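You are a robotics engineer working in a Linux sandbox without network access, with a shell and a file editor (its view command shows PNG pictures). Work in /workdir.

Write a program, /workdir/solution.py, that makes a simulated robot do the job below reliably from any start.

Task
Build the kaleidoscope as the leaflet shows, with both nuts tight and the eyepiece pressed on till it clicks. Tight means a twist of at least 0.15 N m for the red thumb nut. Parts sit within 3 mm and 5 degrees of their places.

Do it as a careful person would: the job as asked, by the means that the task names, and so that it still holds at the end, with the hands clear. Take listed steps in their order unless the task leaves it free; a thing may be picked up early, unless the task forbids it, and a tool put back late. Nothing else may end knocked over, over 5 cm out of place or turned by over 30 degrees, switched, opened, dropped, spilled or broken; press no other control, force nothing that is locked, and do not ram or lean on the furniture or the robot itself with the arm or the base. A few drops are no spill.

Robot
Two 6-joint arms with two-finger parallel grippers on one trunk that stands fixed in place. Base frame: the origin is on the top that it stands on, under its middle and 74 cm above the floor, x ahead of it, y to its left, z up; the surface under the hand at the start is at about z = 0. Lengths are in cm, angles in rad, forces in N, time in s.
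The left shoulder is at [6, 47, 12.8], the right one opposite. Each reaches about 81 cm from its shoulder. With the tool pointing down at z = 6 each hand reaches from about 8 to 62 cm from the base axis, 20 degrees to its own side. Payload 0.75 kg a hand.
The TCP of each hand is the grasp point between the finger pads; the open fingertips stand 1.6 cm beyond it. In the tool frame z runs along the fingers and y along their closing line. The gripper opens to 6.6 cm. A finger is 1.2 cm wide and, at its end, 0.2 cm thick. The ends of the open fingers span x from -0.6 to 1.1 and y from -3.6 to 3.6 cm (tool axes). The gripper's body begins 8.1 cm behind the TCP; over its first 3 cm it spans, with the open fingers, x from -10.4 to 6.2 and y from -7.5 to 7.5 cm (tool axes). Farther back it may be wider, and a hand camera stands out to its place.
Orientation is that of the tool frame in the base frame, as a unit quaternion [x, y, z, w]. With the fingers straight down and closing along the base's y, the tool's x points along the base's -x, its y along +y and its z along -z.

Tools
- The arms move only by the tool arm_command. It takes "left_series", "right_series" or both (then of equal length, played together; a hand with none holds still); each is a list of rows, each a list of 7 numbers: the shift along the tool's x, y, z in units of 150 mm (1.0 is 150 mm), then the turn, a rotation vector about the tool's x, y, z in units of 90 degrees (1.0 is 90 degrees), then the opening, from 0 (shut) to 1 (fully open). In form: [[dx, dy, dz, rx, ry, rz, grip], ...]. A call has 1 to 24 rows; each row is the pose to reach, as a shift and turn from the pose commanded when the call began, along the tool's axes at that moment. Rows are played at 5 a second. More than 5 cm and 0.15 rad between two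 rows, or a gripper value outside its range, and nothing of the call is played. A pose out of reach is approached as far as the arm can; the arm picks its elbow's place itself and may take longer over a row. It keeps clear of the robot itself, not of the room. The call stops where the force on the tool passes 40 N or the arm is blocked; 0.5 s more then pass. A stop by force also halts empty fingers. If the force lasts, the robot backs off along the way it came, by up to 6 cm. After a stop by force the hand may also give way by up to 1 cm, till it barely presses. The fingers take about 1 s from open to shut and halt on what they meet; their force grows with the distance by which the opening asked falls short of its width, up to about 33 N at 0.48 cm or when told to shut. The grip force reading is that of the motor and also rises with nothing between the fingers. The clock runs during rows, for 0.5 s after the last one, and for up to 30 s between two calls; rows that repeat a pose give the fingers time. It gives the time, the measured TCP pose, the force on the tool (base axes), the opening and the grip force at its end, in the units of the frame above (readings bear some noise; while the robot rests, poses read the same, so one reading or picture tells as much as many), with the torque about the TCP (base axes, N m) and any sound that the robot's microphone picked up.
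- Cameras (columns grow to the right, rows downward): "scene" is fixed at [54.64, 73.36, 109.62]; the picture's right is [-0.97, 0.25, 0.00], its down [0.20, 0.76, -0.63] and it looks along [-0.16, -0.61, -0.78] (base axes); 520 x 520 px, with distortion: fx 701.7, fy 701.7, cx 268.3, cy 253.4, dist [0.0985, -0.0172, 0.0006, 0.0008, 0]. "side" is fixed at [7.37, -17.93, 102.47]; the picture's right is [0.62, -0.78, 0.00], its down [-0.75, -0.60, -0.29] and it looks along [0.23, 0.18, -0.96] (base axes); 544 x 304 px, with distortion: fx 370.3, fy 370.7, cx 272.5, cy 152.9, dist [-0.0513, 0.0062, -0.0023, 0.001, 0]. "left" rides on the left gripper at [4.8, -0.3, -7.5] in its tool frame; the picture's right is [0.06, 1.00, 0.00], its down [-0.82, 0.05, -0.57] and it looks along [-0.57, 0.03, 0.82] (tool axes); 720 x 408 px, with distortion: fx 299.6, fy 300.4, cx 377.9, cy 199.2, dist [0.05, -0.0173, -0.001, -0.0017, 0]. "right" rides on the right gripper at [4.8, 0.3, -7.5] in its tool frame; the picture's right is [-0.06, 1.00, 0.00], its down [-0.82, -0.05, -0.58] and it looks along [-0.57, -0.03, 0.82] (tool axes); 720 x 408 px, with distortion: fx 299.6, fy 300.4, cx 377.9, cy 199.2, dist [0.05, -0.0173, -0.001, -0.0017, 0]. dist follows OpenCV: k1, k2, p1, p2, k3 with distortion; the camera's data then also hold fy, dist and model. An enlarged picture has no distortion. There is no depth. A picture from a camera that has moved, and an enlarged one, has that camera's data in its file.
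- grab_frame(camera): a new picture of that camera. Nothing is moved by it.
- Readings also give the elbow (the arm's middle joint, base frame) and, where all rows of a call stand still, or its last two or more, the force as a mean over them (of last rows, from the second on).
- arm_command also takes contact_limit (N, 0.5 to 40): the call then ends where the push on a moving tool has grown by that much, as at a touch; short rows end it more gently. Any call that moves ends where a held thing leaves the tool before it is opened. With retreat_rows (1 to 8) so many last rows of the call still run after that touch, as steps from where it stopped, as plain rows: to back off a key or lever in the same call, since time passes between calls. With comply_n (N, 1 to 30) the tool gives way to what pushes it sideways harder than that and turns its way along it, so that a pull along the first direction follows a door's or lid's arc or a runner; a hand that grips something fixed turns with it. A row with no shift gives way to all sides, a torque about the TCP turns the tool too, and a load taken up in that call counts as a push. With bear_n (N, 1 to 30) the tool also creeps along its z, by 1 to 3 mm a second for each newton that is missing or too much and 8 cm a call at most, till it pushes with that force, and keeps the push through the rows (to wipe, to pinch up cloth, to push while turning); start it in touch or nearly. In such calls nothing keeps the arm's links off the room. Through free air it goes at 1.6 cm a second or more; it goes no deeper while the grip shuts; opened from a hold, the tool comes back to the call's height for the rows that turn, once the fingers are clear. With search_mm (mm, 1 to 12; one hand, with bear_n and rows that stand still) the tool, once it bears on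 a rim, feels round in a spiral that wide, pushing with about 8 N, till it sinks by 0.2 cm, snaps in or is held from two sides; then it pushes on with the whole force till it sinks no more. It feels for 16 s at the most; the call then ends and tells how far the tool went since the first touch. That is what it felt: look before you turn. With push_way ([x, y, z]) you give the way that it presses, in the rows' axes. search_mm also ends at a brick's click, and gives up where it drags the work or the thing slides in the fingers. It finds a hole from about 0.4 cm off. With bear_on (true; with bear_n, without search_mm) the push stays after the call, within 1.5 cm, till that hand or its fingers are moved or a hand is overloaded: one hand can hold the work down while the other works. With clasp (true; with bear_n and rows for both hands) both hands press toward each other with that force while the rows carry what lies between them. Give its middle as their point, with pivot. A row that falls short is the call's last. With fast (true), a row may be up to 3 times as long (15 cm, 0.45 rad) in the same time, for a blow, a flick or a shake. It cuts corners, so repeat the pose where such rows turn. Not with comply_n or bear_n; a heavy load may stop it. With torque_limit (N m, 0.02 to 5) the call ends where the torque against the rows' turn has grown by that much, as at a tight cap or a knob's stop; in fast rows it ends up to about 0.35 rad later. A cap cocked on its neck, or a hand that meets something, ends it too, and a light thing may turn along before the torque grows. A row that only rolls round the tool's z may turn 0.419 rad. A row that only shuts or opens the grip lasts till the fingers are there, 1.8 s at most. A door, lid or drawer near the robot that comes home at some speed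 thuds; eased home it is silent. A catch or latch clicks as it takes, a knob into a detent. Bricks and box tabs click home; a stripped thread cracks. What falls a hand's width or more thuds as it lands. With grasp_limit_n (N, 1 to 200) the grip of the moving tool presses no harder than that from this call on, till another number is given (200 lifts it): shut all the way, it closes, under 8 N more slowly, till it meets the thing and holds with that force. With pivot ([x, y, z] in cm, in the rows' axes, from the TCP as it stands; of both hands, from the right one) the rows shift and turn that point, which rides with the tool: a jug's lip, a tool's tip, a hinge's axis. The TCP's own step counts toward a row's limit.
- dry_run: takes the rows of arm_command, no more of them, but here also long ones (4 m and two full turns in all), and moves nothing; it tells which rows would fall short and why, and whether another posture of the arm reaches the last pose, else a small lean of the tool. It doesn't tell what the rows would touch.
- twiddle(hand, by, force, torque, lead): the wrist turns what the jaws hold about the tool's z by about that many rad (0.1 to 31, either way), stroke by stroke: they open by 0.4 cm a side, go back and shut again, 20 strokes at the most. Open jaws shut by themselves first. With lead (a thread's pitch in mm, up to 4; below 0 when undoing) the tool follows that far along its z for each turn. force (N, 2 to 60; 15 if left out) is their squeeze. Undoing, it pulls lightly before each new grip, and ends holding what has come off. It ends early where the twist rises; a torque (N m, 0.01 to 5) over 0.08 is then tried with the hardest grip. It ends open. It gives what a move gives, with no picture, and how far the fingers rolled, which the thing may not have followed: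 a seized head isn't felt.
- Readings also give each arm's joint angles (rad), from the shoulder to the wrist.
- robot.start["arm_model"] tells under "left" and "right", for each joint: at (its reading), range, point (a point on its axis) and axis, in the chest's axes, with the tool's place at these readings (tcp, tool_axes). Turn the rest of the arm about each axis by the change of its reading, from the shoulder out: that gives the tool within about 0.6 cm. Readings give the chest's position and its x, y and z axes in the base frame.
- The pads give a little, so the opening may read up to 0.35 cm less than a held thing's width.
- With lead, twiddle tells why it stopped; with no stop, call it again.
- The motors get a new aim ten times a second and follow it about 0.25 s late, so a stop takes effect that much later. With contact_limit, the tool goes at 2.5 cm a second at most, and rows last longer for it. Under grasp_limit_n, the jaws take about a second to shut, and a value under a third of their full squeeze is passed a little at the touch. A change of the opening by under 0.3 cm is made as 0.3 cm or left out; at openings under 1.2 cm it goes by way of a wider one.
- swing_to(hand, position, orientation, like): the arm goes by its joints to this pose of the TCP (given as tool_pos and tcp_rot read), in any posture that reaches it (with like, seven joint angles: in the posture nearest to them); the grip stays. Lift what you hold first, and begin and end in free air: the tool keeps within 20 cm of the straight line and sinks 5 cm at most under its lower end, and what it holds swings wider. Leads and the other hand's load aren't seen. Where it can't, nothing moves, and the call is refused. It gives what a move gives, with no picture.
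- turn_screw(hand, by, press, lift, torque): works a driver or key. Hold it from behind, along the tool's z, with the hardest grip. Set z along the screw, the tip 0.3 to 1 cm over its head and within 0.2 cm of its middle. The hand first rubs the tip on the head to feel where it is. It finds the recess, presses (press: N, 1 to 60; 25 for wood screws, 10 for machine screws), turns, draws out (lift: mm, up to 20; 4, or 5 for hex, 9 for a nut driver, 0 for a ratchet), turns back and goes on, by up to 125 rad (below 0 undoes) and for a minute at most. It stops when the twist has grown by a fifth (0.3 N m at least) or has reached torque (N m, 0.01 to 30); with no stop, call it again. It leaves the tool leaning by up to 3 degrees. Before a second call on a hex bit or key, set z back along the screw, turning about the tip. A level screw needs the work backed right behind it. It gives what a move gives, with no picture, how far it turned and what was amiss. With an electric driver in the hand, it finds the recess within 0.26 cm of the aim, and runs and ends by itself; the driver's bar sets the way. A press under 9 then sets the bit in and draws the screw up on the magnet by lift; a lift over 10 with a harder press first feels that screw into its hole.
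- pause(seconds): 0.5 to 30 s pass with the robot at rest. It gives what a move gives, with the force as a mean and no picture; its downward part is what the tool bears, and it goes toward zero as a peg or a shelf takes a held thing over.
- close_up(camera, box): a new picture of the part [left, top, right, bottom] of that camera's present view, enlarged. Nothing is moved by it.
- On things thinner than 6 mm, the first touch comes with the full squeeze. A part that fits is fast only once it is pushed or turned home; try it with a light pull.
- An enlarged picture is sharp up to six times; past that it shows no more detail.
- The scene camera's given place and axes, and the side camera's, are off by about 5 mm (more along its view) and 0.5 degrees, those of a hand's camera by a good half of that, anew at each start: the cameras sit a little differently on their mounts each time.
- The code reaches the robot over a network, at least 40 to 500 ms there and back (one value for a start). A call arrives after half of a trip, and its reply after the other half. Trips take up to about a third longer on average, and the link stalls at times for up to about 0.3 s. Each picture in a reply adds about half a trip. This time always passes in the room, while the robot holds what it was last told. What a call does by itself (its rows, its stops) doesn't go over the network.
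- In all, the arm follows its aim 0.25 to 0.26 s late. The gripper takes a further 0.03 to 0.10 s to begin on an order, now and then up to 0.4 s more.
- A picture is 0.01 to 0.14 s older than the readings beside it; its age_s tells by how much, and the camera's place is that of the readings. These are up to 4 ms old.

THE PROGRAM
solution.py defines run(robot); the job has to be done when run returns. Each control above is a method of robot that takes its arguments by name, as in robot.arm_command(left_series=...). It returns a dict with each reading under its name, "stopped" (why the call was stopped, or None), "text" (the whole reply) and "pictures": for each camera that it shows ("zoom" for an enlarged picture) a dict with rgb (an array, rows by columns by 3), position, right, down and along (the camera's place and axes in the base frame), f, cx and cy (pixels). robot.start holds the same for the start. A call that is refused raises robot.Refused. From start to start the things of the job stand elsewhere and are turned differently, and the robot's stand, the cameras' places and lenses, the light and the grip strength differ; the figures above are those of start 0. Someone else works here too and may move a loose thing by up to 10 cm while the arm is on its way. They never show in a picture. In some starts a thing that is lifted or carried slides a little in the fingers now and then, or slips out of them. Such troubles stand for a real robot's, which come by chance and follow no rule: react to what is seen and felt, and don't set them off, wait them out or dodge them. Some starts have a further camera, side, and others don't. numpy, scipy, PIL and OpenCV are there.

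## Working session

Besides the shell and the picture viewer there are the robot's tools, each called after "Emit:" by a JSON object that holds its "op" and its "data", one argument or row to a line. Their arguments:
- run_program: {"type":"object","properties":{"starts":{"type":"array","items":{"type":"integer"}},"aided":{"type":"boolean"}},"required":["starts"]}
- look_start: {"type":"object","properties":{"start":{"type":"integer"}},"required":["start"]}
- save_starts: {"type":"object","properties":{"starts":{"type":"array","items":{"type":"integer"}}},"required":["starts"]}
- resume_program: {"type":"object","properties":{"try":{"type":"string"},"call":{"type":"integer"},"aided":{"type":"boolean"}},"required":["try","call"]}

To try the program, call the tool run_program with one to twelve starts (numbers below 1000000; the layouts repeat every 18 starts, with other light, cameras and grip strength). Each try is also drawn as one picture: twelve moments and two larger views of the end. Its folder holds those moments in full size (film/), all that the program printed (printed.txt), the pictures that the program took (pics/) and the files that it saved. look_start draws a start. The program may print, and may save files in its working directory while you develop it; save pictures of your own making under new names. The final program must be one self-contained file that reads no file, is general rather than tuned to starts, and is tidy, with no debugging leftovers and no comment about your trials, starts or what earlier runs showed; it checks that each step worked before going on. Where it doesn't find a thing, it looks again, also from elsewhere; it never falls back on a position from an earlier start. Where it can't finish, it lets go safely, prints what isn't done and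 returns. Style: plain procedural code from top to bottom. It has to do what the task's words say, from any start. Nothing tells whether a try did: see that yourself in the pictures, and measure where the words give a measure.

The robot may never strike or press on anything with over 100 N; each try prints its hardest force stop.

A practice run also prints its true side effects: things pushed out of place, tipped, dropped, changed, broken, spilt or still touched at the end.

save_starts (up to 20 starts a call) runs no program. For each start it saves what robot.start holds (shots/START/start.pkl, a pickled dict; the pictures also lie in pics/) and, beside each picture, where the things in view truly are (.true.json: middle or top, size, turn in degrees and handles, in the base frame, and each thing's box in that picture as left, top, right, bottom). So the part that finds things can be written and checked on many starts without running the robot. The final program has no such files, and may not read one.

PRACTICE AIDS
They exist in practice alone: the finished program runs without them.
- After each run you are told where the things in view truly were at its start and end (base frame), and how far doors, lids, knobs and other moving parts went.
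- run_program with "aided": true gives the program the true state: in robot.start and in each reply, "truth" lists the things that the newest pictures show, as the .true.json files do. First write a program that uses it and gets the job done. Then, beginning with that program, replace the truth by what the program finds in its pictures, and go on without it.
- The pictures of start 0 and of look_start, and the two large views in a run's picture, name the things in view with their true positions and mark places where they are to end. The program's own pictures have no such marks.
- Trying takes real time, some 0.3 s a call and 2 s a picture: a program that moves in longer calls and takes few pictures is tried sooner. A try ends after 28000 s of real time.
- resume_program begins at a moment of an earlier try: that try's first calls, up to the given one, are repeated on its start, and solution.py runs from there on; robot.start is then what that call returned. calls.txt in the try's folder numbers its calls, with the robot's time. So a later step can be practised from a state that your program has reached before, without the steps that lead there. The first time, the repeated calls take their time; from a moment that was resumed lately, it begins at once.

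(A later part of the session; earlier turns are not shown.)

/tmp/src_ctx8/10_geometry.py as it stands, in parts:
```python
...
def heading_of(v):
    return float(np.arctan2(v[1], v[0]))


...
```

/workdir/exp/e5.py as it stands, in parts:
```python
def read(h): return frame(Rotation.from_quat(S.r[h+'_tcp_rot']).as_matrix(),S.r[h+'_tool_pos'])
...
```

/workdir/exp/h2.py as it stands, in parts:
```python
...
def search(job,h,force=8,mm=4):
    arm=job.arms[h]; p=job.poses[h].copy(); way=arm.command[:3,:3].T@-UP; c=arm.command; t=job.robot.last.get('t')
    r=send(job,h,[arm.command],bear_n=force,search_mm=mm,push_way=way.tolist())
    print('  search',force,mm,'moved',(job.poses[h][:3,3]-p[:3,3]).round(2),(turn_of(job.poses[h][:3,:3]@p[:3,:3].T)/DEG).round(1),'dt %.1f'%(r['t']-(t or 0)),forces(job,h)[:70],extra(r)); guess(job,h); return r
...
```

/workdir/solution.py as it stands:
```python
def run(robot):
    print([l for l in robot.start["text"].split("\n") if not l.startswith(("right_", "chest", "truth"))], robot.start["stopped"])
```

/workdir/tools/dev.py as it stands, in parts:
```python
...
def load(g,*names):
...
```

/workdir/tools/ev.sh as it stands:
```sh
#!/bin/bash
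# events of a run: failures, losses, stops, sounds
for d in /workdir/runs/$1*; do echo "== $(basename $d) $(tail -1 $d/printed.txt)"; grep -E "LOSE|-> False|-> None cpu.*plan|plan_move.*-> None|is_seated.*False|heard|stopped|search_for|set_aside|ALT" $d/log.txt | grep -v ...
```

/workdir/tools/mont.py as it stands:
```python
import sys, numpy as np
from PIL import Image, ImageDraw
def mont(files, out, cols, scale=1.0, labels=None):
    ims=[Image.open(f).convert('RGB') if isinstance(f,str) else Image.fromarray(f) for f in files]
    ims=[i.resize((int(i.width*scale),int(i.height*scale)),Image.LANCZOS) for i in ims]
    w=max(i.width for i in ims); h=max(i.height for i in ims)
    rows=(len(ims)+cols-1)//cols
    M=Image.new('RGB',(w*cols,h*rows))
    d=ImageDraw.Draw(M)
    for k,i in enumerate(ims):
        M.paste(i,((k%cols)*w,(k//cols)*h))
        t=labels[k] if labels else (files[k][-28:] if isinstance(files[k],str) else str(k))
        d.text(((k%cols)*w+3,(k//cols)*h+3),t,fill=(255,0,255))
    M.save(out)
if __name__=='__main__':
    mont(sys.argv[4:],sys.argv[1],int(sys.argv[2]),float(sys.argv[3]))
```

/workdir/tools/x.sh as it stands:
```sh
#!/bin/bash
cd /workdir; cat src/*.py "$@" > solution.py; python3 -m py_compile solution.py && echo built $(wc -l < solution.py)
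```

```bash
cd /workdir && for s in 0 1 6 7 10 12 15 16 17; do echo "== $s"; grep -E "  roll |wring|screw_down" runs/024_start$s/log.txt | ./py -c "
import sys,re
o=''
for l in sys.stdin:
    T=re.search(r'T \[.*?, .*?, (.*?)\]',l)
    if 'wring went' in l: o+=' w%s:%s(%s)'%(re.search(r'went (\S+)',l)[1],T[1],re.search(r'nut \[(.*?),',l)[1][:-2])
    elif ' roll ' in l: o+=' R%s:%s'%(re.search(r'went (\S+)',l)[1],T[1])
    elif 'screw_down' in l: print(o); o=''
"; done
```

```text
== 0
 R5.59:0.04 R5.59:0.03 R5.59:0.01 R5.60:0.05 R5.59:0.0 R5.59:0.01 R4.32:-0.22 w1.8:0.16(110) w2.8:0.2(110) w2.7:0.24(108) w2.2:0.3(108)
 R5.59:0.06 R5.59:0.02 R5.60:0.01 R5.59:0.04 R5.59:0.03 R5.59:0.05 R4.41:-0.1 w0.9:0.26(-88)
== 1
 R5.60:0.03 R5.59:0.05 R5.58:0.02 R5.59:0.02 R5.60:0.03 R5.59:0.07 R4.51:-0.04 w0.4:0.33(-48)
 R5.59:0.02 R5.59:0.01 R5.59:0.0 R5.58:0.04 R5.60:0.04 R5.58:0.05 R4.32:-0.3 w0.6:0.36(113)
== 6
 R5.59:0.05 R5.59:0.06 R5.59:0.0 R5.60:0.01 R5.59:0.02 R5.59:0.04 R4.67:-0.2 w0.2:0.41(-95)
 R5.59:-0.04 R5.60:0.02 R5.60:0.03 R5.58:0.05 R5.59:0.02 R5.59:0.03 R4.57:-0.14 w1.0:0.21(9) w3.4:0.12(9) w3.5:0.13(9) w2.5:0.12(9) w2.4:0.22(9) w2.3:0.31(8)
== 7
 R5.59:0.0 R5.60:0.01 R5.59:0.01 R5.59:0.02 R5.59:0.02 R5.59:0.0 R4.22:-0.21 w0.9:0.33(0)
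 R5.59:0.02 R5.59:0.06 R5.59:0.05 R5.59:0.05 R5.59:0.01 R5.59:0.01 R5.55:0.39 R0.09:-0.29 w1.0:0.16(64) w3.1:0.22(64) w3.2:0.19(64) w3.1:0.16(64) w2.8:0.16(64) w2.3:0.22(63) w2.2:0.34(63)
== 10
 R5.58:0.03 R5.60:0.0 R5.60:0.05 R5.59:0.09 R5.60:0.03 R5.58:0.08 R4.17:-0.17 w1.3:0.24(157) w2.9:0.21(157) w3.4:0.1(157) w3.1:0.08(157) w3.1:0.11(157) w2.2:0.22(157) w2.3:0.29(157)
 R5.59:0.05 R5.60:0.0 R5.60:0.01 R5.58:0.0 R5.58:0.07 R5.58:0.02 R4.43:-0.19 w1.4:0.16(-136) w3.2:0.17(-137) w2.5:0.11(-137) w3.5:0.08(-137) w2.4:0.17(-137) w2.3:0.27(-137)
== 12
 R5.59:0.01 R5.60:0.04 R5.58:0.03 R5.60:0.04 R5.59:0.01 R5.59:0.01 R4.25:-0.17 w0.4:0.36(-124)
 R5.59:-0.01 R5.59:0.05 R5.59:0.04 R5.59:0.03 R5.59:0.03 R5.58:0.03 R4.30:-0.16 w0.9:0.31(-66)
== 15
 R5.59:0.02 R5.59:0.02 R5.59:0.04 R5.59:0.03 R5.58:0.05 R5.58:0.02 R4.10:-0.2 w1.5:0.18(-74) w3.2:0.13(-74) w2.9:0.1(-74) w1.9:0.21(-74) w2.8:0.32(-74)
 R5.59:0.05 R5.60:0.04 R5.59:0.02 R5.59:0.0 R5.59:0.06 R5.58:0.05 R4.61:-0.19 w1.1:0.26(-177)
== 16
 R5.59:0.01 R5.59:0.03 R5.59:0.01 R5.59:0.04 R5.58:0.01 R5.59:0.03 R3.96:-0.15 w1.2:0.18(-104) w3.4:0.17(-104) w3.1:0.15(-104) w2.9:0.09(-104) w2.3:0.15(-104) w2.5:0.21(-104) w2.3:0.36(-104)
 R5.59:0.03 R5.60:-0.02 R5.59:0.04 R5.58:0.03 R5.58:0.04 R5.60:0.03 R4.61:-0.12 w0.8:0.27(120)
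== 17
 R5.59:0.03 R5.59:0.03 R5.58:0.03 R5.59:0.07 R5.59:0.05 R5.59:0.03 R4.19:-0.18 w0.7:0.25(-53) w3.4:0.19(-56) w2.8:0.2(-56) w2.9:0.19(-56) w3.2:0.2(-56) w1.9:0.31(-56)
 R5.59:0.03 R5.59:-0.01 R5.59:0.05 R5.59:0.05 R5.57:0.01 R5.59:0.04 R4.46:-0.22 w0.9:0.3(-83)
```

```bash
cd /workdir && tools/x.sh exp/h3.py
```

```text
built 2062
```

Emit:
{"op": "run_program", "data": {
  "starts": [20,21,22,23,26,27,31,32,83,25],
  "aided": true
}}

```text
start 20: the program ran to its end; ended at 1383 s after 835 calls; force stops 0; side effects: none; picture: runs/031_start20/film.png
truly, at the start (base frame, cm): kaleidoscope foot middle [35.8, -3.7, 6.8], turned -91.0 degrees; round mirror middle [21.3, 14.3, 1.5], turned -12.0 degrees; black spacer middle [29.7, 16.2, 1.9], turned 111.0 degrees; blue glass wheel middle [42.2, 14.6, 2.0], turned -164.0 degrees; orange glass wheel middle [26.2, -30.3, 2.0], turned -104.0 degrees; wooden arm middle [46.6, -16.9, 1.7], turned -91.0 degrees; brass tube middle [37.6, -24.8, 6.4], turned 108.0 degrees; mirror prism middle [47.4, 4.1, 6.9], turned -91.0 degrees; red thumb nut middle [29.1, 10.2, 1.9], turned -127.0 degrees; red thumb nut middle [19.8, 9.0, 1.2], turned 88.0 degrees; black eyepiece middle [23.0, 22.8, 2.2], turned 98.0 degrees; kaleidoscope board middle [47.3, -3.9, 1.6], turned -91.0 degrees; blue glass block middle [35.8, 32.7, 1.1], turned -100.0 degrees; blue glass block middle [27.5, 32.8, 1.1], turned 75.0 degrees; kaleidoscope leaflet middle [62.0, -4.1, 14.3], turned -91.0 degrees; white glass block middle [44.8, 33.3, 1.1], turned -105.0 degrees
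truly, at the end (base frame, cm): kaleidoscope foot middle [36.1, -4.3, 6.8], turned -96.0 degrees; round mirror middle [36.2, -4.5, 3.9], turned 91.0 degrees; black spacer middle [36.6, -0.3, 4.5], turned -6.0 degrees; blue glass wheel middle [36.6, -0.3, 6.4], turned 39.0 degrees; orange glass wheel middle [36.6, -0.3, 8.4], turned 144.0 degrees; wooden arm middle [35.8, -7.5, 10.9], turned -97.0 degrees; brass tube middle [36.2, -4.5, 13.8], turned 127.0 degrees; mirror prism middle [36.2, -4.6, 14.6], turned -95.0 degrees; red thumb nut middle [35.4, -11.1, 12.5], turned -150.0 degrees; red thumb nut middle [36.6, -0.3, 10.4], turned -114.0 degrees; black eyepiece middle [36.2, -4.5, 20.4], turned -61.0 degrees; blue glass block middle [27.5, 32.8, 1.1], turned 75.0 degrees; blue glass block middle [35.8, 32.7, 1.1], turned -100.0 degrees; white glass block middle [44.8, 33.3, 1.1], turned -105.0 degrees; blue glass block middle [35.6, 43.5, 1.1], turned -30.0 degrees; green glass block middle [27.2, 44.3, 1.1], turned -15.0 degrees
The kaleidoscope is built.

start 21: the program ran to its end; ended at 1194 s after 698 calls; force stops 0; side effects: none; picture: runs/031_start21/film.png
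truly, at the start (base frame, cm): kaleidoscope foot middle [36.0, -9.6, 6.8], turned -90.0 degrees; round mirror middle [23.7, 19.4, 2.0], turned -46.0 degrees; black spacer middle [25.2, 13.8, 1.9], turned -113.0 degrees; blue glass wheel middle [38.6, 9.3, 2.0], turned -90.0 degrees; orange glass wheel middle [29.9, -28.6, 2.0], turned -90.0 degrees; wooden arm middle [47.1, -18.3, 1.7], turned 92.0 degrees; brass tube middle [36.2, -39.4, 6.4], turned 27.0 degrees; mirror prism middle [47.5, -1.7, 6.9], turned -90.0 degrees; red thumb nut middle [27.1, 8.0, 1.9], turned -136.0 degrees; red thumb nut middle [44.5, -34.2, 1.9], turned -148.0 degrees; black eyepiece middle [31.7, 19.1, 2.2], turned 170.0 degrees; kaleidoscope board middle [47.5, -9.7, 1.6], turned -90.0 degrees; kaleidoscope leaflet middle [62.2, -9.8, 14.3], turned -90.0 degrees; blue glass block middle [35.8, 27.7, 1.1], turned -100.0 degrees; blue glass block middle [27.5, 27.8, 1.1], turned 75.0 degrees; white glass block middle [44.8, 28.3, 1.1], turned -105.0 degrees
truly, at the end (base frame, cm): kaleidoscope foot middle [35.2, -9.9, 6.8], turned -89.0 degrees; round mirror middle [35.3, -10.2, 3.9], turned 105.0 degrees; black spacer middle [35.2, -5.9, 4.5], turned -144.0 degrees; blue glass wheel middle [35.2, -5.9, 6.4], turned -105.0 degrees; orange glass wheel middle [35.2, -5.9, 8.4], turned -60.0 degrees; wooden arm middle [35.3, -13.1, 10.9], turned -89.0 degrees; brass tube middle [35.3, -10.1, 13.8], turned 57.0 degrees; mirror prism middle [35.2, -10.2, 14.6], turned -94.0 degrees; red thumb nut middle [35.2, -5.9, 10.4], turned -166.0 degrees; red thumb nut middle [35.3, -16.7, 12.5], turned -76.0 degrees; black eyepiece middle [35.3, -10.1, 20.4], turned 66.0 degrees; blue glass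 block middle [27.5, 27.8, 1.1], turned 75.0 degrees; blue glass block middle [35.8, 27.7, 1.1], turned -100.0 degrees; white glass block middle [44.8, 28.3, 1.1], turned -105.0 degrees; green glass block middle [27.2, 39.3, 1.1], turned -15.0 degrees; blue glass block middle [35.6, 38.5, 1.1], turned -30.0 degrees
The kaleidoscope is built.

start 22: the program ran to its end; ended at 1811 s after 870 calls; force stops 0; side effects: none; picture: runs/031_start22/film.png
truly, at the start (base frame, cm): kaleidoscope foot middle [36.0, 1.0, 6.8], turned -90.0 degrees; round mirror middle [27.5, 16.0, 2.0], turned -90.0 degrees; black spacer middle [24.8, 28.7, 1.9], turned 85.0 degrees; blue glass wheel middle [38.5, 20.0, 2.0], turned -90.0 degrees; orange glass wheel middle [29.8, -25.7, 2.0], turned 147.0 degrees; wooden arm middle [47.0, -12.0, 1.7], turned -90.0 degrees; brass tube middle [46.9, -2.4, 6.4], turned 84.0 degrees; mirror prism middle [47.5, 9.0, 6.9], turned -90.0 degrees; red thumb nut middle [20.4, -0.8, 1.2], turned -67.0 degrees; red thumb nut middle [21.0, 15.9, 1.2], turned 75.0 degrees; black eyepiece middle [56.4, 29.8, 2.2], turned 80.0 degrees; blue glass block middle [35.8, 37.7, 1.1], turned -100.0 degrees; blue glass block middle [27.5, 37.8, 1.1], turned 75.0 degrees; white glass block middle [44.8, 38.3, 1.1], turned -105.0 degrees; blue glass block middle [35.6, 48.5, 1.1], turned -30.0 degrees; green glass block middle [27.2, 49.3, 1.1], turned -15.0 degrees
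truly, at the end (base frame, cm): kaleidoscope foot middle [35.6, 0.9, 6.8], turned -90.0 degrees; round mirror middle [35.7, 0.6, 3.9], turned -124.0 degrees; black spacer middle [35.6, 4.9, 4.5], turned 68.0 degrees; blue glass wheel middle [35.7, 4.9, 6.4], turned -151.0 degrees; orange glass wheel middle [35.6, 4.9, 8.4], turned 164.0 degrees; wooden arm middle [35.5, -2.3, 10.9], turned -87.0 degrees; brass tube middle [35.3, 0.7, 13.8], turned 102.0 degrees; mirror prism middle [35.3, 0.7, 14.6], turned -105.0 degrees; red thumb nut middle [35.6, -5.9, 12.5], turned 38.0 degrees; red thumb nut middle [35.6, 4.9, 10.4], turned -2.0 degrees; black eyepiece middle [35.3, 0.7, 20.4], turned 41.0 degrees; blue glass block middle [27.5, 37.8, 1.1], turned 75.0 degrees; blue glass block middle [35.8, 37.7, 1.1], turned -100.0 degrees; white glass block middle [44.8, 38.3, 1.1], turned -105.0 degrees; blue glass block middle [35.6, 48.5, 1.1], turned -30.0 degrees; green glass block middle [27.2, 49.3, 1.1], turned -15.0 degrees
The kaleidoscope is built.

start 23: the program ran to its end; ended at 1265 s after 730 calls; force stops 0; side effects: none; picture: runs/031_start23/film.png
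truly, at the start (base frame, cm): kaleidoscope foot middle [31.0, 1.0, 6.8], turned -90.0 degrees; round mirror middle [27.8, 29.4, 2.0], turned 91.0 degrees; black spacer middle [16.4, 11.9, 0.9], turned 131.0 degrees; blue glass wheel middle [39.1, 25.3, 2.0], turned 176.0 degrees; orange glass wheel middle [18.4, -20.3, 2.0], turned -153.0 degrees; wooden arm middle [42.0, -12.0, 1.7], turned -90.0 degrees; brass tube middle [32.2, -41.0, 2.0], turned 167.0 degrees; mirror prism middle [42.5, 9.0, 6.9], turned -90.0 degrees; red thumb nut middle [40.9, 1.4, 1.9], turned -166.0 degrees; red thumb nut middle [17.8, 4.2, 1.9], turned 168.0 degrees; black eyepiece middle [21.9, 22.3, 2.2], turned 168.0 degrees; kaleidoscope board middle [42.5, 1.0, 1.6], turned -90.0 degrees; kaleidoscope leaflet middle [57.2, 1.0, 14.3], turned -90.0 degrees; blue glass block middle [30.8, 37.7, 1.1], turned -100.0 degrees; white glass block middle [39.8, 38.3, 1.1], turned -105.0 degrees; blue glass block middle [22.5, 37.8, 1.1], turned 75.0 degrees
truly, at the end (base frame, cm): kaleidoscope foot middle [30.8, 1.7, 6.8], turned -91.0 degrees; round mirror middle [30.7, 1.6, 3.9], turned 45.0 degrees; black spacer middle [30.8, 5.7, 4.5], turned 69.0 degrees; blue glass wheel middle [30.8, 5.7, 6.4], turned -167.0 degrees; orange glass wheel middle [30.8, 5.7, 8.4], turned -155.0 degrees; wooden arm middle [30.7, -1.4, 10.9], turned -91.0 degrees; brass tube middle [30.8, 1.6, 13.8], turned -15.0 degrees; mirror prism middle [30.8, 1.6, 14.6], turned -105.0 degrees; red thumb nut middle [30.8, 5.7, 10.4], turned 131.0 degrees; red thumb nut middle [30.7, -5.1, 12.5], turned 144.0 degrees; black eyepiece middle [30.8, 1.6, 20.4], turned 167.0 degrees; blue glass block middle [22.5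, 37.8, 1.1], turned 75.0 degrees; blue glass block middle [30.8, 37.7, 1.1], turned -100.0 degrees; white glass block middle [39.8, 38.3, 1.1], turned -105.0 degrees; green glass block middle [22.2, 49.3, 1.1], turned -15.0 degrees; blue glass block middle [30.6, 48.5, 1.1], turned -30.0 degrees
The kaleidoscope is built.

start 26: the program ran to its end; ended at 1312 s after 797 calls; force stops 0; side effects: none; picture: runs/031_start26/film.png
truly, at the start (base frame, cm): kaleidoscope foot middle [36.0, -9.0, 6.8], turned -90.0 degrees; round mirror middle [27.5, -23.3, 2.0], turned 71.0 degrees; black spacer middle [30.2, 21.9, 0.9], turned -85.0 degrees; blue glass wheel middle [38.5, 10.0, 2.0], turned -90.0 degrees; orange glass wheel middle [30.5, -38.7, 2.0], turned 12.0 degrees; wooden arm middle [47.0, -22.0, 1.7], turned -90.0 degrees; brass tube middle [44.5, -51.1, 2.0], turned -165.0 degrees; mirror prism middle [47.5, -1.0, 6.9], turned -90.0 degrees; red thumb nut middle [40.4, 20.8, 1.9], turned 23.0 degrees; red thumb nut middle [38.6, -25.5, 1.9], turned 8.0 degrees; black eyepiece middle [48.0, 16.5, 2.2], turned -90.0 degrees; blue glass block middle [35.8, 27.7, 1.1], turned -100.0 degrees; blue glass block middle [27.5, 27.8, 1.1], turned 75.0 degrees; kaleidoscope board middle [47.5, -9.0, 1.6], turned -90.0 degrees; white glass block middle [44.8, 28.3, 1.1], turned -105.0 degrees; kaleidoscope leaflet middle [62.2, -9.0, 14.3], turned -90.0 degrees
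truly, at the end (base frame, cm): kaleidoscope foot middle [35.5, -9.6, 6.8], turned -90.0 degrees; round mirror middle [35.5, -9.8, 3.9], turned -64.0 degrees; black spacer middle [35.5, -5.6, 4.5], turned 102.0 degrees; blue glass wheel middle [35.5, -5.6, 6.4], turned -62.0 degrees; orange glass wheel middle [35.5, -5.5, 8.4], turned 56.0 degrees; wooden arm middle [35.6, -12.8, 10.9], turned -92.0 degrees; brass tube middle [35.7, -9.8, 13.8], turned -179.0 degrees; mirror prism middle [35.7, -9.8, 14.6], turned -78.0 degrees; red thumb nut middle [35.5, -5.6, 10.4], turned -25.0 degrees; red thumb nut middle [35.5, -16.4, 12.5], turned -70.0 degrees; black eyepiece middle [35.7, -9.8, 20.4], turned 163.0 degrees; blue glass block middle [27.5, 27.8, 1.1], turned 75.0 degrees; blue glass block middle [35.8, 27.7, 1.1], turned -100.0 degrees; white glass block middle [44.8, 28.3, 1.1], turned -105.0 degrees; blue glass block middle [35.6, 38.5, 1.1], turned -30.0 degrees; green glass block middle [27.2, 39.3, 1.1], turned -15.0 degrees
The kaleidoscope is built.

start 27: the program ran to its end; ended at 1138 s after 691 calls; force stops 0; side effects: none; picture: runs/031_start27/film.png
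truly, at the start (base frame, cm): kaleidoscope foot middle [31.0, 1.0, 6.8], turned -90.0 degrees; round mirror middle [19.0, 11.7, 2.0], turned -163.0 degrees; black spacer middle [15.3, 27.9, 0.9], turned 90.0 degrees; blue glass wheel middle [34.5, 19.5, 2.0], turned -172.0 degrees; orange glass wheel middle [23.4, -26.9, 2.0], turned -77.0 degrees; wooden arm middle [42.0, -12.0, 1.7], turned -90.0 degrees; brass tube middle [35.0, -21.3, 6.4], turned -59.0 degrees; mirror prism middle [42.5, 9.0, 6.9], turned -90.0 degrees; red thumb nut middle [16.0, 1.7, 1.2], turned 91.0 degrees; red thumb nut middle [16.3, -3.3, 1.2], turned -112.0 degrees; black eyepiece middle [41.1, 30.1, 2.2], turned -147.0 degrees; kaleidoscope board middle [42.5, 1.0, 1.6], turned -90.0 degrees; kaleidoscope leaflet middle [57.2, 1.0, 14.3], turned -90.0 degrees; blue glass block middle [30.8, 37.7, 1.1], turned -100.0 degrees; white glass block middle [39.8, 38.3, 1.1], turned -105.0 degrees; blue glass block middle [22.5, 37.8, 1.1], turned 75.0 degrees
truly, at the end (base frame, cm): kaleidoscope foot middle [30.9, 1.3, 6.8], turned -91.0 degrees; round mirror middle [30.9, 1.1, 3.9], turned -177.0 degrees; black spacer middle [31.0, 5.3, 4.5], turned 120.0 degrees; blue glass wheel middle [31.0, 5.3, 6.4], turned 171.0 degrees; orange glass wheel middle [31.0, 5.3, 8.4], turned 72.0 degrees; wooden arm middle [30.9, -1.9, 10.9], turned -91.0 degrees; brass tube middle [31.0, 1.1, 13.8], turned -45.0 degrees; mirror prism middle [30.9, 1.1, 14.6], turned -107.0 degrees; red thumb nut middle [30.8, -5.5, 12.5], turned 75.0 degrees; red thumb nut middle [31.0, 5.3, 10.4], turned 150.0 degrees; black eyepiece middle [31.0, 1.1, 20.4], turned 180.0 degrees; blue glass block middle [22.5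, 37.8, 1.1], turned 75.0 degrees; blue glass block middle [30.8, 37.7, 1.1], turned -100.0 degrees; white glass block middle [39.8, 38.3, 1.1], turned -105.0 degrees; blue glass block middle [30.6, 48.5, 1.1], turned -30.0 degrees; green glass block middle [22.2, 49.3, 1.1], turned -15.0 degrees
The kaleidoscope is built.

start 31: the program ran to its end; ended at 1260 s after 703 calls; force stops 0; side effects: none; picture: runs/031_start31/film.png
truly, at the start (base frame, cm): kaleidoscope foot middle [31.0, 1.0, 6.8], turned -90.0 degrees; round mirror middle [42.8, -0.2, 2.0], turned 73.0 degrees; black spacer middle [18.1, 14.2, 1.9], turned 45.0 degrees; blue glass wheel middle [33.5, 20.0, 2.0], turned -90.0 degrees; orange glass wheel middle [25.0, -18.0, 2.0], turned -90.0 degrees; wooden arm middle [42.0, -12.0, 1.7], turned -90.0 degrees; brass tube middle [24.4, -40.2, 2.0], turned -9.0 degrees; mirror prism middle [42.5, 9.0, 6.9], turned -90.0 degrees; red thumb nut middle [19.5, -7.3, 1.9], turned -150.0 degrees; red thumb nut middle [15.4, 8.5, 1.2], turned -89.0 degrees; black eyepiece middle [43.2, 29.5, 2.2], turned -86.0 degrees; kaleidoscope board middle [42.5, 1.0, 1.6], turned -90.0 degrees; kaleidoscope leaflet middle [57.2, 1.0, 14.3], turned -90.0 degrees; blue glass block middle [30.8, 37.7, 1.1], turned -100.0 degrees; white glass block middle [39.8, 38.3, 1.1], turned -105.0 degrees; blue glass block middle [22.5, 37.8, 1.1], turned 75.0 degrees
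truly, at the end (base frame, cm): kaleidoscope foot middle [30.6, 1.3, 6.8], turned -89.0 degrees; round mirror middle [30.6, 1.0, 3.9], turned 60.0 degrees; black spacer middle [30.5, 5.2, 4.5], turned 61.0 degrees; blue glass wheel middle [30.5, 5.2, 6.4], turned -104.0 degrees; orange glass wheel middle [30.5, 5.2, 8.4], turned -73.0 degrees; wooden arm middle [30.7, -1.9, 10.9], turned -89.0 degrees; brass tube middle [30.6, 1.1, 13.8], turned 156.0 degrees; mirror prism middle [30.6, 1.1, 14.6], turned -108.0 degrees; red thumb nut middle [30.5, 5.3, 10.4], turned -148.0 degrees; red thumb nut middle [30.8, -5.5, 12.5], turned -80.0 degrees; black eyepiece middle [30.6, 1.1, 20.4], turned -112.0 degrees; blue glass block middle [22.5, 37.8, 1.1], turned 75.0 degrees; blue glass block middle [30.8, 37.7, 1.1], turned -100.0 degrees; white glass block middle [39.8, 38.3, 1.1], turned -105.0 degrees; green glass block middle [22.2, 49.3, 1.1], turned -15.0 degrees; blue glass block middle [30.6, 48.5, 1.1], turned -30.0 degrees
The kaleidoscope is built.

start 32: the program ran to its end; ended at 1272 s after 796 calls; force stops 0; side effects: none; picture: runs/031_start32/film.png
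truly, at the start (base frame, cm): kaleidoscope foot middle [35.8, -5.1, 6.8], turned -89.0 degrees; round mirror middle [23.8, 8.2, 2.0], turned -46.0 degrees; black spacer middle [27.5, 24.2, 1.9], turned 150.0 degrees; blue glass wheel middle [43.6, 12.6, 2.0], turned -177.0 degrees; orange glass wheel middle [24.2, -24.1, 2.0], turned -163.0 degrees; wooden arm middle [47.0, -17.9, 1.7], turned -89.0 degrees; brass tube middle [52.8, -32.8, 6.4], turned -2.0 degrees; mirror prism middle [47.1, 3.1, 6.9], turned -89.0 degrees; red thumb nut middle [24.7, -10.2, 1.9], turned -2.0 degrees; red thumb nut middle [39.0, -24.0, 1.9], turned -23.0 degrees; black eyepiece middle [44.3, 24.8, 2.2], turned 141.0 degrees; kaleidoscope board middle [47.3, -4.9, 1.6], turned -89.0 degrees; kaleidoscope leaflet middle [61.9, -4.6, 14.3], turned -89.0 degrees; blue glass block middle [35.8, 32.7, 1.1], turned -100.0 degrees; blue glass block middle [27.5, 32.8, 1.1], turned 75.0 degrees; white glass block middle [44.8, 33.3, 1.1], turned -105.0 degrees
truly, at the end (base frame, cm): kaleidoscope foot middle [35.3, -5.8, 6.8], turned -85.0 degrees; round mirror middle [35.4, -6.0, 3.9], turned 130.0 degrees; black spacer middle [35.0, -1.9, 4.5], turned -70.0 degrees; blue glass wheel middle [35.0, -1.9, 6.4], turned 172.0 degrees; orange glass wheel middle [35.0, -1.8, 8.4], turned -144.0 degrees; wooden arm middle [35.6, -9.0, 10.9], turned -85.0 degrees; brass tube middle [35.3, -6.1, 13.8], turned 33.0 degrees; mirror prism middle [35.3, -6.1, 14.6], turned -92.0 degrees; red thumb nut middle [35.0, -1.9, 10.4], turned -15.0 degrees; red thumb nut middle [35.9, -12.6, 12.5], turned -9.0 degrees; black eyepiece middle [35.3, -6.1, 20.4], turned -141.0 degrees; blue glass block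 middle [27.5, 32.8, 1.1], turned 75.0 degrees; blue glass block middle [35.8, 32.7, 1.1], turned -100.0 degrees; white glass block middle [44.8, 33.3, 1.1], turned -105.0 degrees; green glass block middle [27.2, 44.3, 1.1], turned -15.0 degrees; blue glass block middle [35.6, 43.5, 1.1], turned -30.0 degrees
The kaleidoscope is built.

start 83: the program ran to its end; ended at 1401 s after 715 calls; force stops 0; side effects: none; picture: runs/031_start83/film.png
truly, at the start (base frame, cm): kaleidoscope foot middle [29.9, 0.5, 6.8], turned -88.0 degrees; round mirror middle [17.1, 11.9, 2.0], turned 17.0 degrees; black spacer middle [27.9, 29.1, 1.9], turned 65.0 degrees; blue glass wheel middle [29.2, 18.1, 2.0], turned 85.0 degrees; orange glass wheel middle [21.2, -25.2, 2.0], turned -61.0 degrees; wooden arm middle [41.3, -12.2, 1.7], turned -88.0 degrees; brass tube middle [45.8, -28.7, 6.4], turned -15.0 degrees; mirror prism middle [41.2, 8.8, 6.9], turned -88.0 degrees; red thumb nut middle [17.2, 1.3, 1.9], turned -165.0 degrees; red thumb nut middle [16.8, 17.5, 1.9], turned 168.0 degrees; black eyepiece middle [43.0, 30.1, 2.2], turned -22.0 degrees; kaleidoscope board middle [41.4, 0.8, 1.6], turned -88.0 degrees; kaleidoscope leaflet middle [56.1, 1.2, 14.3], turned -88.0 degrees; blue glass block middle [30.8, 37.7, 1.1], turned -100.0 degrees; blue glass block middle [22.5, 37.8, 1.1], turned 75.0 degrees; white glass block middle [39.8, 38.3, 1.1], turned -105.0 degrees
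truly, at the end (base frame, cm): kaleidoscope foot middle [29.7, 1.2, 6.8], turned -88.0 degrees; round mirror middle [29.8, 0.9, 3.9], turned 5.0 degrees; black spacer middle [29.6, 5.1, 4.5], turned 50.0 degrees; blue glass wheel middle [29.6, 5.1, 6.4], turned 73.0 degrees; orange glass wheel middle [29.6, 5.1, 8.4], turned 106.0 degrees; wooden arm middle [29.6, -2.1, 10.9], turned -84.0 degrees; brass tube middle [29.3, 0.9, 13.8], turned 19.0 degrees; mirror prism middle [29.3, 0.9, 14.6], turned -112.0 degrees; red thumb nut middle [29.6, 5.1, 10.4], turned -165.0 degrees; red thumb nut middle [30.0, -5.6, 12.5], turned 170.0 degrees; black eyepiece middle [29.3, 0.9, 20.4], turned -60.0 degrees; blue glass block middle [22.5, 37.8, 1.1], turned 75.0 degrees; blue glass block middle [30.8, 37.7, 1.1], turned -100.0 degrees; white glass block middle [39.8, 38.3, 1.1], turned -105.0 degrees; green glass block middle [22.2, 49.3, 1.1], turned -15.0 degrees; blue glass block middle [30.6, 48.5, 1.1], turned -30.0 degrees
The kaleidoscope is built.

start 25: the program ran to its end; ended at 1459 s after 824 calls; force stops 0; side effects: none; picture: runs/031_start25/film.png
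truly, at the start (base frame, cm): kaleidoscope foot middle [29.9, -5.6, 6.8], turned 116.0 degrees; round mirror middle [48.8, 8.8, 2.0], turned 86.0 degrees; black spacer middle [46.8, 20.7, 1.9], turned -2.0 degrees; blue glass wheel middle [36.9, 13.4, 2.0], turned -5.0 degrees; orange glass wheel middle [31.4, -30.4, 2.0], turned 4.0 degrees; wooden arm middle [46.7, -17.0, 1.7], turned -90.0 degrees; brass tube middle [50.5, -46.3, 2.0], turned 1.0 degrees; mirror prism middle [47.3, 4.0, 6.9], turned -90.0 degrees; red thumb nut middle [37.3, 24.1, 1.9], turned -86.0 degrees; red thumb nut middle [25.3, 10.7, 1.9], turned 116.0 degrees; black eyepiece middle [27.2, 24.9, 2.2], turned 92.0 degrees; kaleidoscope board middle [47.2, -4.0, 1.6], turned -90.0 degrees; blue glass block middle [35.8, 32.7, 1.1], turned -100.0 degrees; blue glass block middle [27.5, 32.8, 1.1], turned 75.0 degrees; white glass block middle [44.8, 33.3, 1.1], turned -105.0 degrees; kaleidoscope leaflet middle [61.9, -4.1, 14.3], turned -90.0 degrees
truly, at the end (base frame, cm): kaleidoscope foot middle [29.4, -4.3, 6.8], turned 115.0 degrees; round mirror middle [29.4, -4.1, 3.9], turned -53.0 degrees; black spacer middle [31.1, -7.9, 4.5], turned -55.0 degrees; blue glass wheel middle [31.1, -8.0, 6.4], turned 67.0 degrees; orange glass wheel middle [31.1, -8.0, 8.4], turned 28.0 degrees; wooden arm middle [28.0, -1.4, 10.9], turned 115.0 degrees; brass tube middle [29.3, -4.2, 13.8], turned -170.0 degrees; mirror prism middle [29.3, -4.2, 14.6], turned -81.0 degrees; red thumb nut middle [31.1, -7.9, 10.4], turned -1.0 degrees; red thumb nut middle [26.5, 1.9, 12.5], turned 156.0 degrees; black eyepiece middle [29.3, -4.2, 20.4], turned -169.0 degrees; blue glass block middle [27.5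, 32.8, 1.1], turned 75.0 degrees; blue glass block middle [35.8, 32.7, 1.1], turned -100.0 degrees; green glass block middle [27.2, 44.3, 1.1], turned -15.0 degrees; blue glass block middle [35.6, 43.5, 1.1], turned -30.0 degrees; white glass block middle [44.8, 33.3, 1.1], turned -105.0 degrees
The kaleidoscope is built.
```

```bash
cd /workdir && cat > tools/ay.py <<'EOF'
from dev import *
import re
load(globals(),'00','10')
for r in sorted(glob.glob('/workdir/runs/'+sys.argv[1]+'*')):
    o=[];last=None
    for f in sorted(glob.glob(r+'/d*_sight_*')):
        d=pickle.load(open(f,'rb'))
        if 'arm' in d['names'] and 'foot' in d['names']:
            T=inv(d['after']['foot'])@d['after']['arm']; n=d['names'][-1][:2]
            o.append(('' if n==last else n+':')+'%.1f'%(heading_of(T[:3,0])/DEG)); last=n
    L=open(r+'/log.txt').read()
    print(r[-7:],' '.join(o))
EOF
./py tools/ay.py 031; ./py tools/ay.py 024; grep -h "is_seated arm" runs/031_*/log.txt | cut -c1-200
```

```text
start20 ar:-0.7 0.1 -0.0 tu:-0.5 -0.6 -0.4 pr:-0.5 -0.5 -0.4 ey:-0.6 -0.6 -0.7 -0.6 -0.6
start21 ar:0.2 -0.2 -0.3 tu:-0.5 -0.4 -0.4 pr:-0.5 -0.4 -0.3 ey:-0.2 -0.2 -0.0 -0.4 -0.5
start22 ar:-1.2 0.1 0.1 tu:2.5 2.5 2.5 pr:2.4 2.8 2.9 ey:2.8 2.8 2.7 2.8 2.9
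start23 ar:-0.6 -0.0 -0.1 tu:-0.2 -0.2 -0.2 pr:-0.2 0.1 -0.1 ey:-0.1 -0.0 -0.0 -0.1 -0.0
start25 ar:0.0 0.0 -0.1 tu:-0.1 -0.1 -0.1 -0.1 -0.2 pr:-0.2 -0.2 -0.2 ey:-0.2 -0.1 -0.1 -0.3 -0.3
start26 ar:-0.5 -0.0 -0.0 tu:-1.3 -1.4 -1.5 pr:-1.7 -1.4 -1.4 ey:-1.4 -1.4 -1.4 -1.7 -1.7
start27 ar:0.2 -0.2 -0.3 tu:-0.5 -0.4 -0.4 pr:-0.7 -0.2 -0.1 ey:-0.2 -0.1 -0.2 -0.2 -0.2
start31 ar:-0.2 0.5 0.3 tu:0.4 0.2 0.1 pr:0.3 0.3 0.3 ey:0.3 0.5 0.5 0.5 0.5
start32 ar:-0.8 0.2 -0.0 tu:0.1 -0.1 -0.1 pr:-0.1 -0.0 -0.1 ey:0.2 0.2 0.2 0.1 0.1
start83 ar:0.1 0.1 0.0 tu:4.0 3.7 3.9 pr:3.9 4.0 4.0 ey:4.0 3.9 4.0 4.1 4.2
_start0 ar:-0.0 -0.0 -0.0 tu:-0.0 -0.1 -0.0 pr:-0.3 -0.1 0.1 -0.0 ey:-0.1 0.0 0.1 0.0 0.0
_start1 ar:-0.1 -0.2 -0.1 tu:-0.3 -0.2 0.1 pr:-0.3 -0.2 -0.1 ey:-0.1 -0.1 -0.1 -0.3 -0.2
start10 ar:-0.6 -0.2 -0.3 tu:0.0 -0.1 -0.1 pr:0.3 0.1 0.2 ey:0.3 0.4 0.4 0.1 0.1
start12 ar:-0.1 -0.0 -0.1 tu:0.6 0.7 1.0 pr:0.8 0.9 1.0 1.0 0.8 0.9 0.8 ey:0.8 0.9 1.0 0.8 0.8
start15 ar:-0.5 0.3 0.2 tu:0.2 0.1 1.0 pr:0.2 0.3 0.3 ey:0.3 0.4 0.4 0.4 0.4
start16 ar:-0.7 -0.1 -0.1 tu:-0.1 -0.3 -0.3 pr:0.1 -0.0 -0.1 ey:0.0 0.2 0.2 0.0 -0.0
start17 ar:0.2 -0.0 -0.0 tu:-0.4 -0.4 -0.3 pr:-0.5 -0.1 -0.1 ey:-0.2 -0.2 -0.2 -0.3 -0.3
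_start6 ar:0.5 0.5 0.4 tu:0.6 0.8 0.5 pr:0.8 0.6 0.6 ey:0.8 0.9 1.1 0.8 0.7
_start7 ar:0.1 -0.1 -0.1 tu:0.2 0.2 0.2 0.3 pr:0.1 0.2 0.1 ey:-0.1 0.1 0.3 0.1 0.1
_start9 
1002 #575    is_seated arm True [-0.03 -0.02  0.02] lean 0.0 truth ([36.0, -6.7, 10.9], -93.0, 0, [10.2, 11.6]) foot ([36.2, -3.5, 6.8], -93.0, 0, [1.0, 12.5])
 816 #455    is_seated arm True [-0.04  0.02  0.  ] lean 0.5 truth ([35.6, -12.6, 10.9], -88.0, 0, [10.2, 11.6]) foot ([35.4, -9.5, 6.8], -87.0, 0, [1.0, 12.5])
1314 #612    is_seated arm True [ 0.02 -0.09 -0.  ] lean 0.7 truth ([35.6, -1.8, 10.9], -86.0, 0, [10.2, 11.6]) foot ([35.5, 1.4, 6.8], -86.0, 0, [1.0, 12.5])
 864 #490    is_seated arm True [-0.03  0.01  0.02] lean 0.3 truth ([30.9, -1.1, 10.9], -89.0, 0, [10.2, 11.6]) foot ([30.8, 2.1, 6.8], -89.0, 0, [1.0, 12.5])
 964 #523    is_seated arm True [-0.03  0.01  0.02] lean 0.1 truth ([28.5, -2.7, 10.9], 114.0, 0, [10.2, 11.6]) foot ([29.8, -5.6, 6.8], 114.0, 0, [1.0, 12.5])
 894 #534    is_seated arm True [-0.05 -0.04  0.  ] lean 0.4 truth ([35.7, -12.2, 10.9], -88.0, 0, [10.2, 11.6]) foot ([35.6, -9.0, 6.8], -88.0, 0, [1.0, 12.5])
 762 #442    is_seated arm True [-0.03  0.06  0.03] lean 0.2 truth ([31.1, -1.6, 10.9], -90.0, 0, [10.2, 11.6]) foot ([31.0, 1.6, 6.8], -90.0, 0, [1.0, 12.5])
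 844 #450    is_seated arm True [-0.   -0.02  0.03] lean 0.1 truth ([30.8, -1.6, 10.9], -87.0, 0, [10.2, 11.6]) foot ([30.7, 1.6, 6.8], -88.0, 0, [1.0, 12.5])
 933 #562    is_seated arm True [ 0.01 -0.02  0.02] lean 0.2 truth ([35.4, -8.4, 10.9], -86.0, 0, [10.2, 11.6]) foot ([35.2, -5.2, 6.8], -86.0, 0, [1.0, 12.5])
 936 #458    is_seated arm True [0.01 0.02 0.02] lean 0.3 truth ([29.9, -1.6, 10.9], -87.0, 0, [10.2, 11.6]) foot ([29.7, 1.6, 6.8], -87.0, 0, [1.0, 12.5])
```

```bash
cd /workdir && tools/ev.sh 031 9 160
```

```text
== 031_start20 The kaleidoscope is built.
 541 #278 search_for mirror -> True
== 031_start21 The kaleidoscope is built.
 337 #163 LOSE spacer [25.36 13.39 1.02] truth ([31.1, 13.4, 1.9], -113.0, 0, [1.0, 2.8])
 337 #163 pick_up spacer left lean 15 cost 2.5 open 3.5 place None -> False
 377 #187 search_for spacer -> True
== 031_start22 The kaleidoscope is built.
 657 #283 search_for prism -> True
 830 #367 LOSE blue wheel [38.61 19.44 1.08] truth ([30.4, 25.4, 2.0], -91.0, 0, [1.0, 3.0])
 830 #367 pick_up blue wheel left lean 0 cost 1.9 open 3.7 place None -> False
 884 #391 search_for blue wheel -> True
== 031_start23 The kaleidoscope is built.
 448 #227 LOSE blue wheel [40.09 24.24 1.06] truth ([31.4, 20.8, 2.0], 179.0, 0, [1.0, 3.0])
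 448 #227 pick_up blue wheel left lean 0 cost 1.8 open 3.7 place None -> False
 496 #253 search_for blue wheel -> True
== 031_start25 The kaleidoscope is built.
 500 #252 LOSE blue wheel [37.02 13.24 1.12] truth ([43.9, 13.5, 2.0], -6.0, 0, [1.0, 3.0])
 500 #252 pick_up blue wheel right lean 30 cost 4.5 open 3.7 place None -> False
 553 #280 search_for blue wheel -> True
== 031_start26 The kaleidoscope is built.
== 031_start27 The kaleidoscope is built.
== 031_start31 The kaleidoscope is built.
== 031_start32 The kaleidoscope is built.
 392 #205 !  ['stopped in row 14 (left hand): the held thing left the tool; ']
 392 #205 travel left [36.14 -5.76 7.98] -> False
 392 #205 insert left mirror -> False
 395 #208 LOSE mirror [33.36 -0.55 13.01] truth ([32.9, 2.4, 4.6], -45.0, 0, [3.6, 5.5])
 395 #208 set_aside left mirror -> None
 463 #247 search_for mirror -> True
 477 #259 LOSE mirror [33.4 2.09 3.59] truth ([31.5, 2.0, 4.6], -37.0, 0, [3.6, 5.5])
 477 #259 pick_up mirror right lean 0 cost 2.4 open 5.5 place None -> False
 548 #297 search_for mirror -> True
== 031_start83 The kaleidoscope is built.
```

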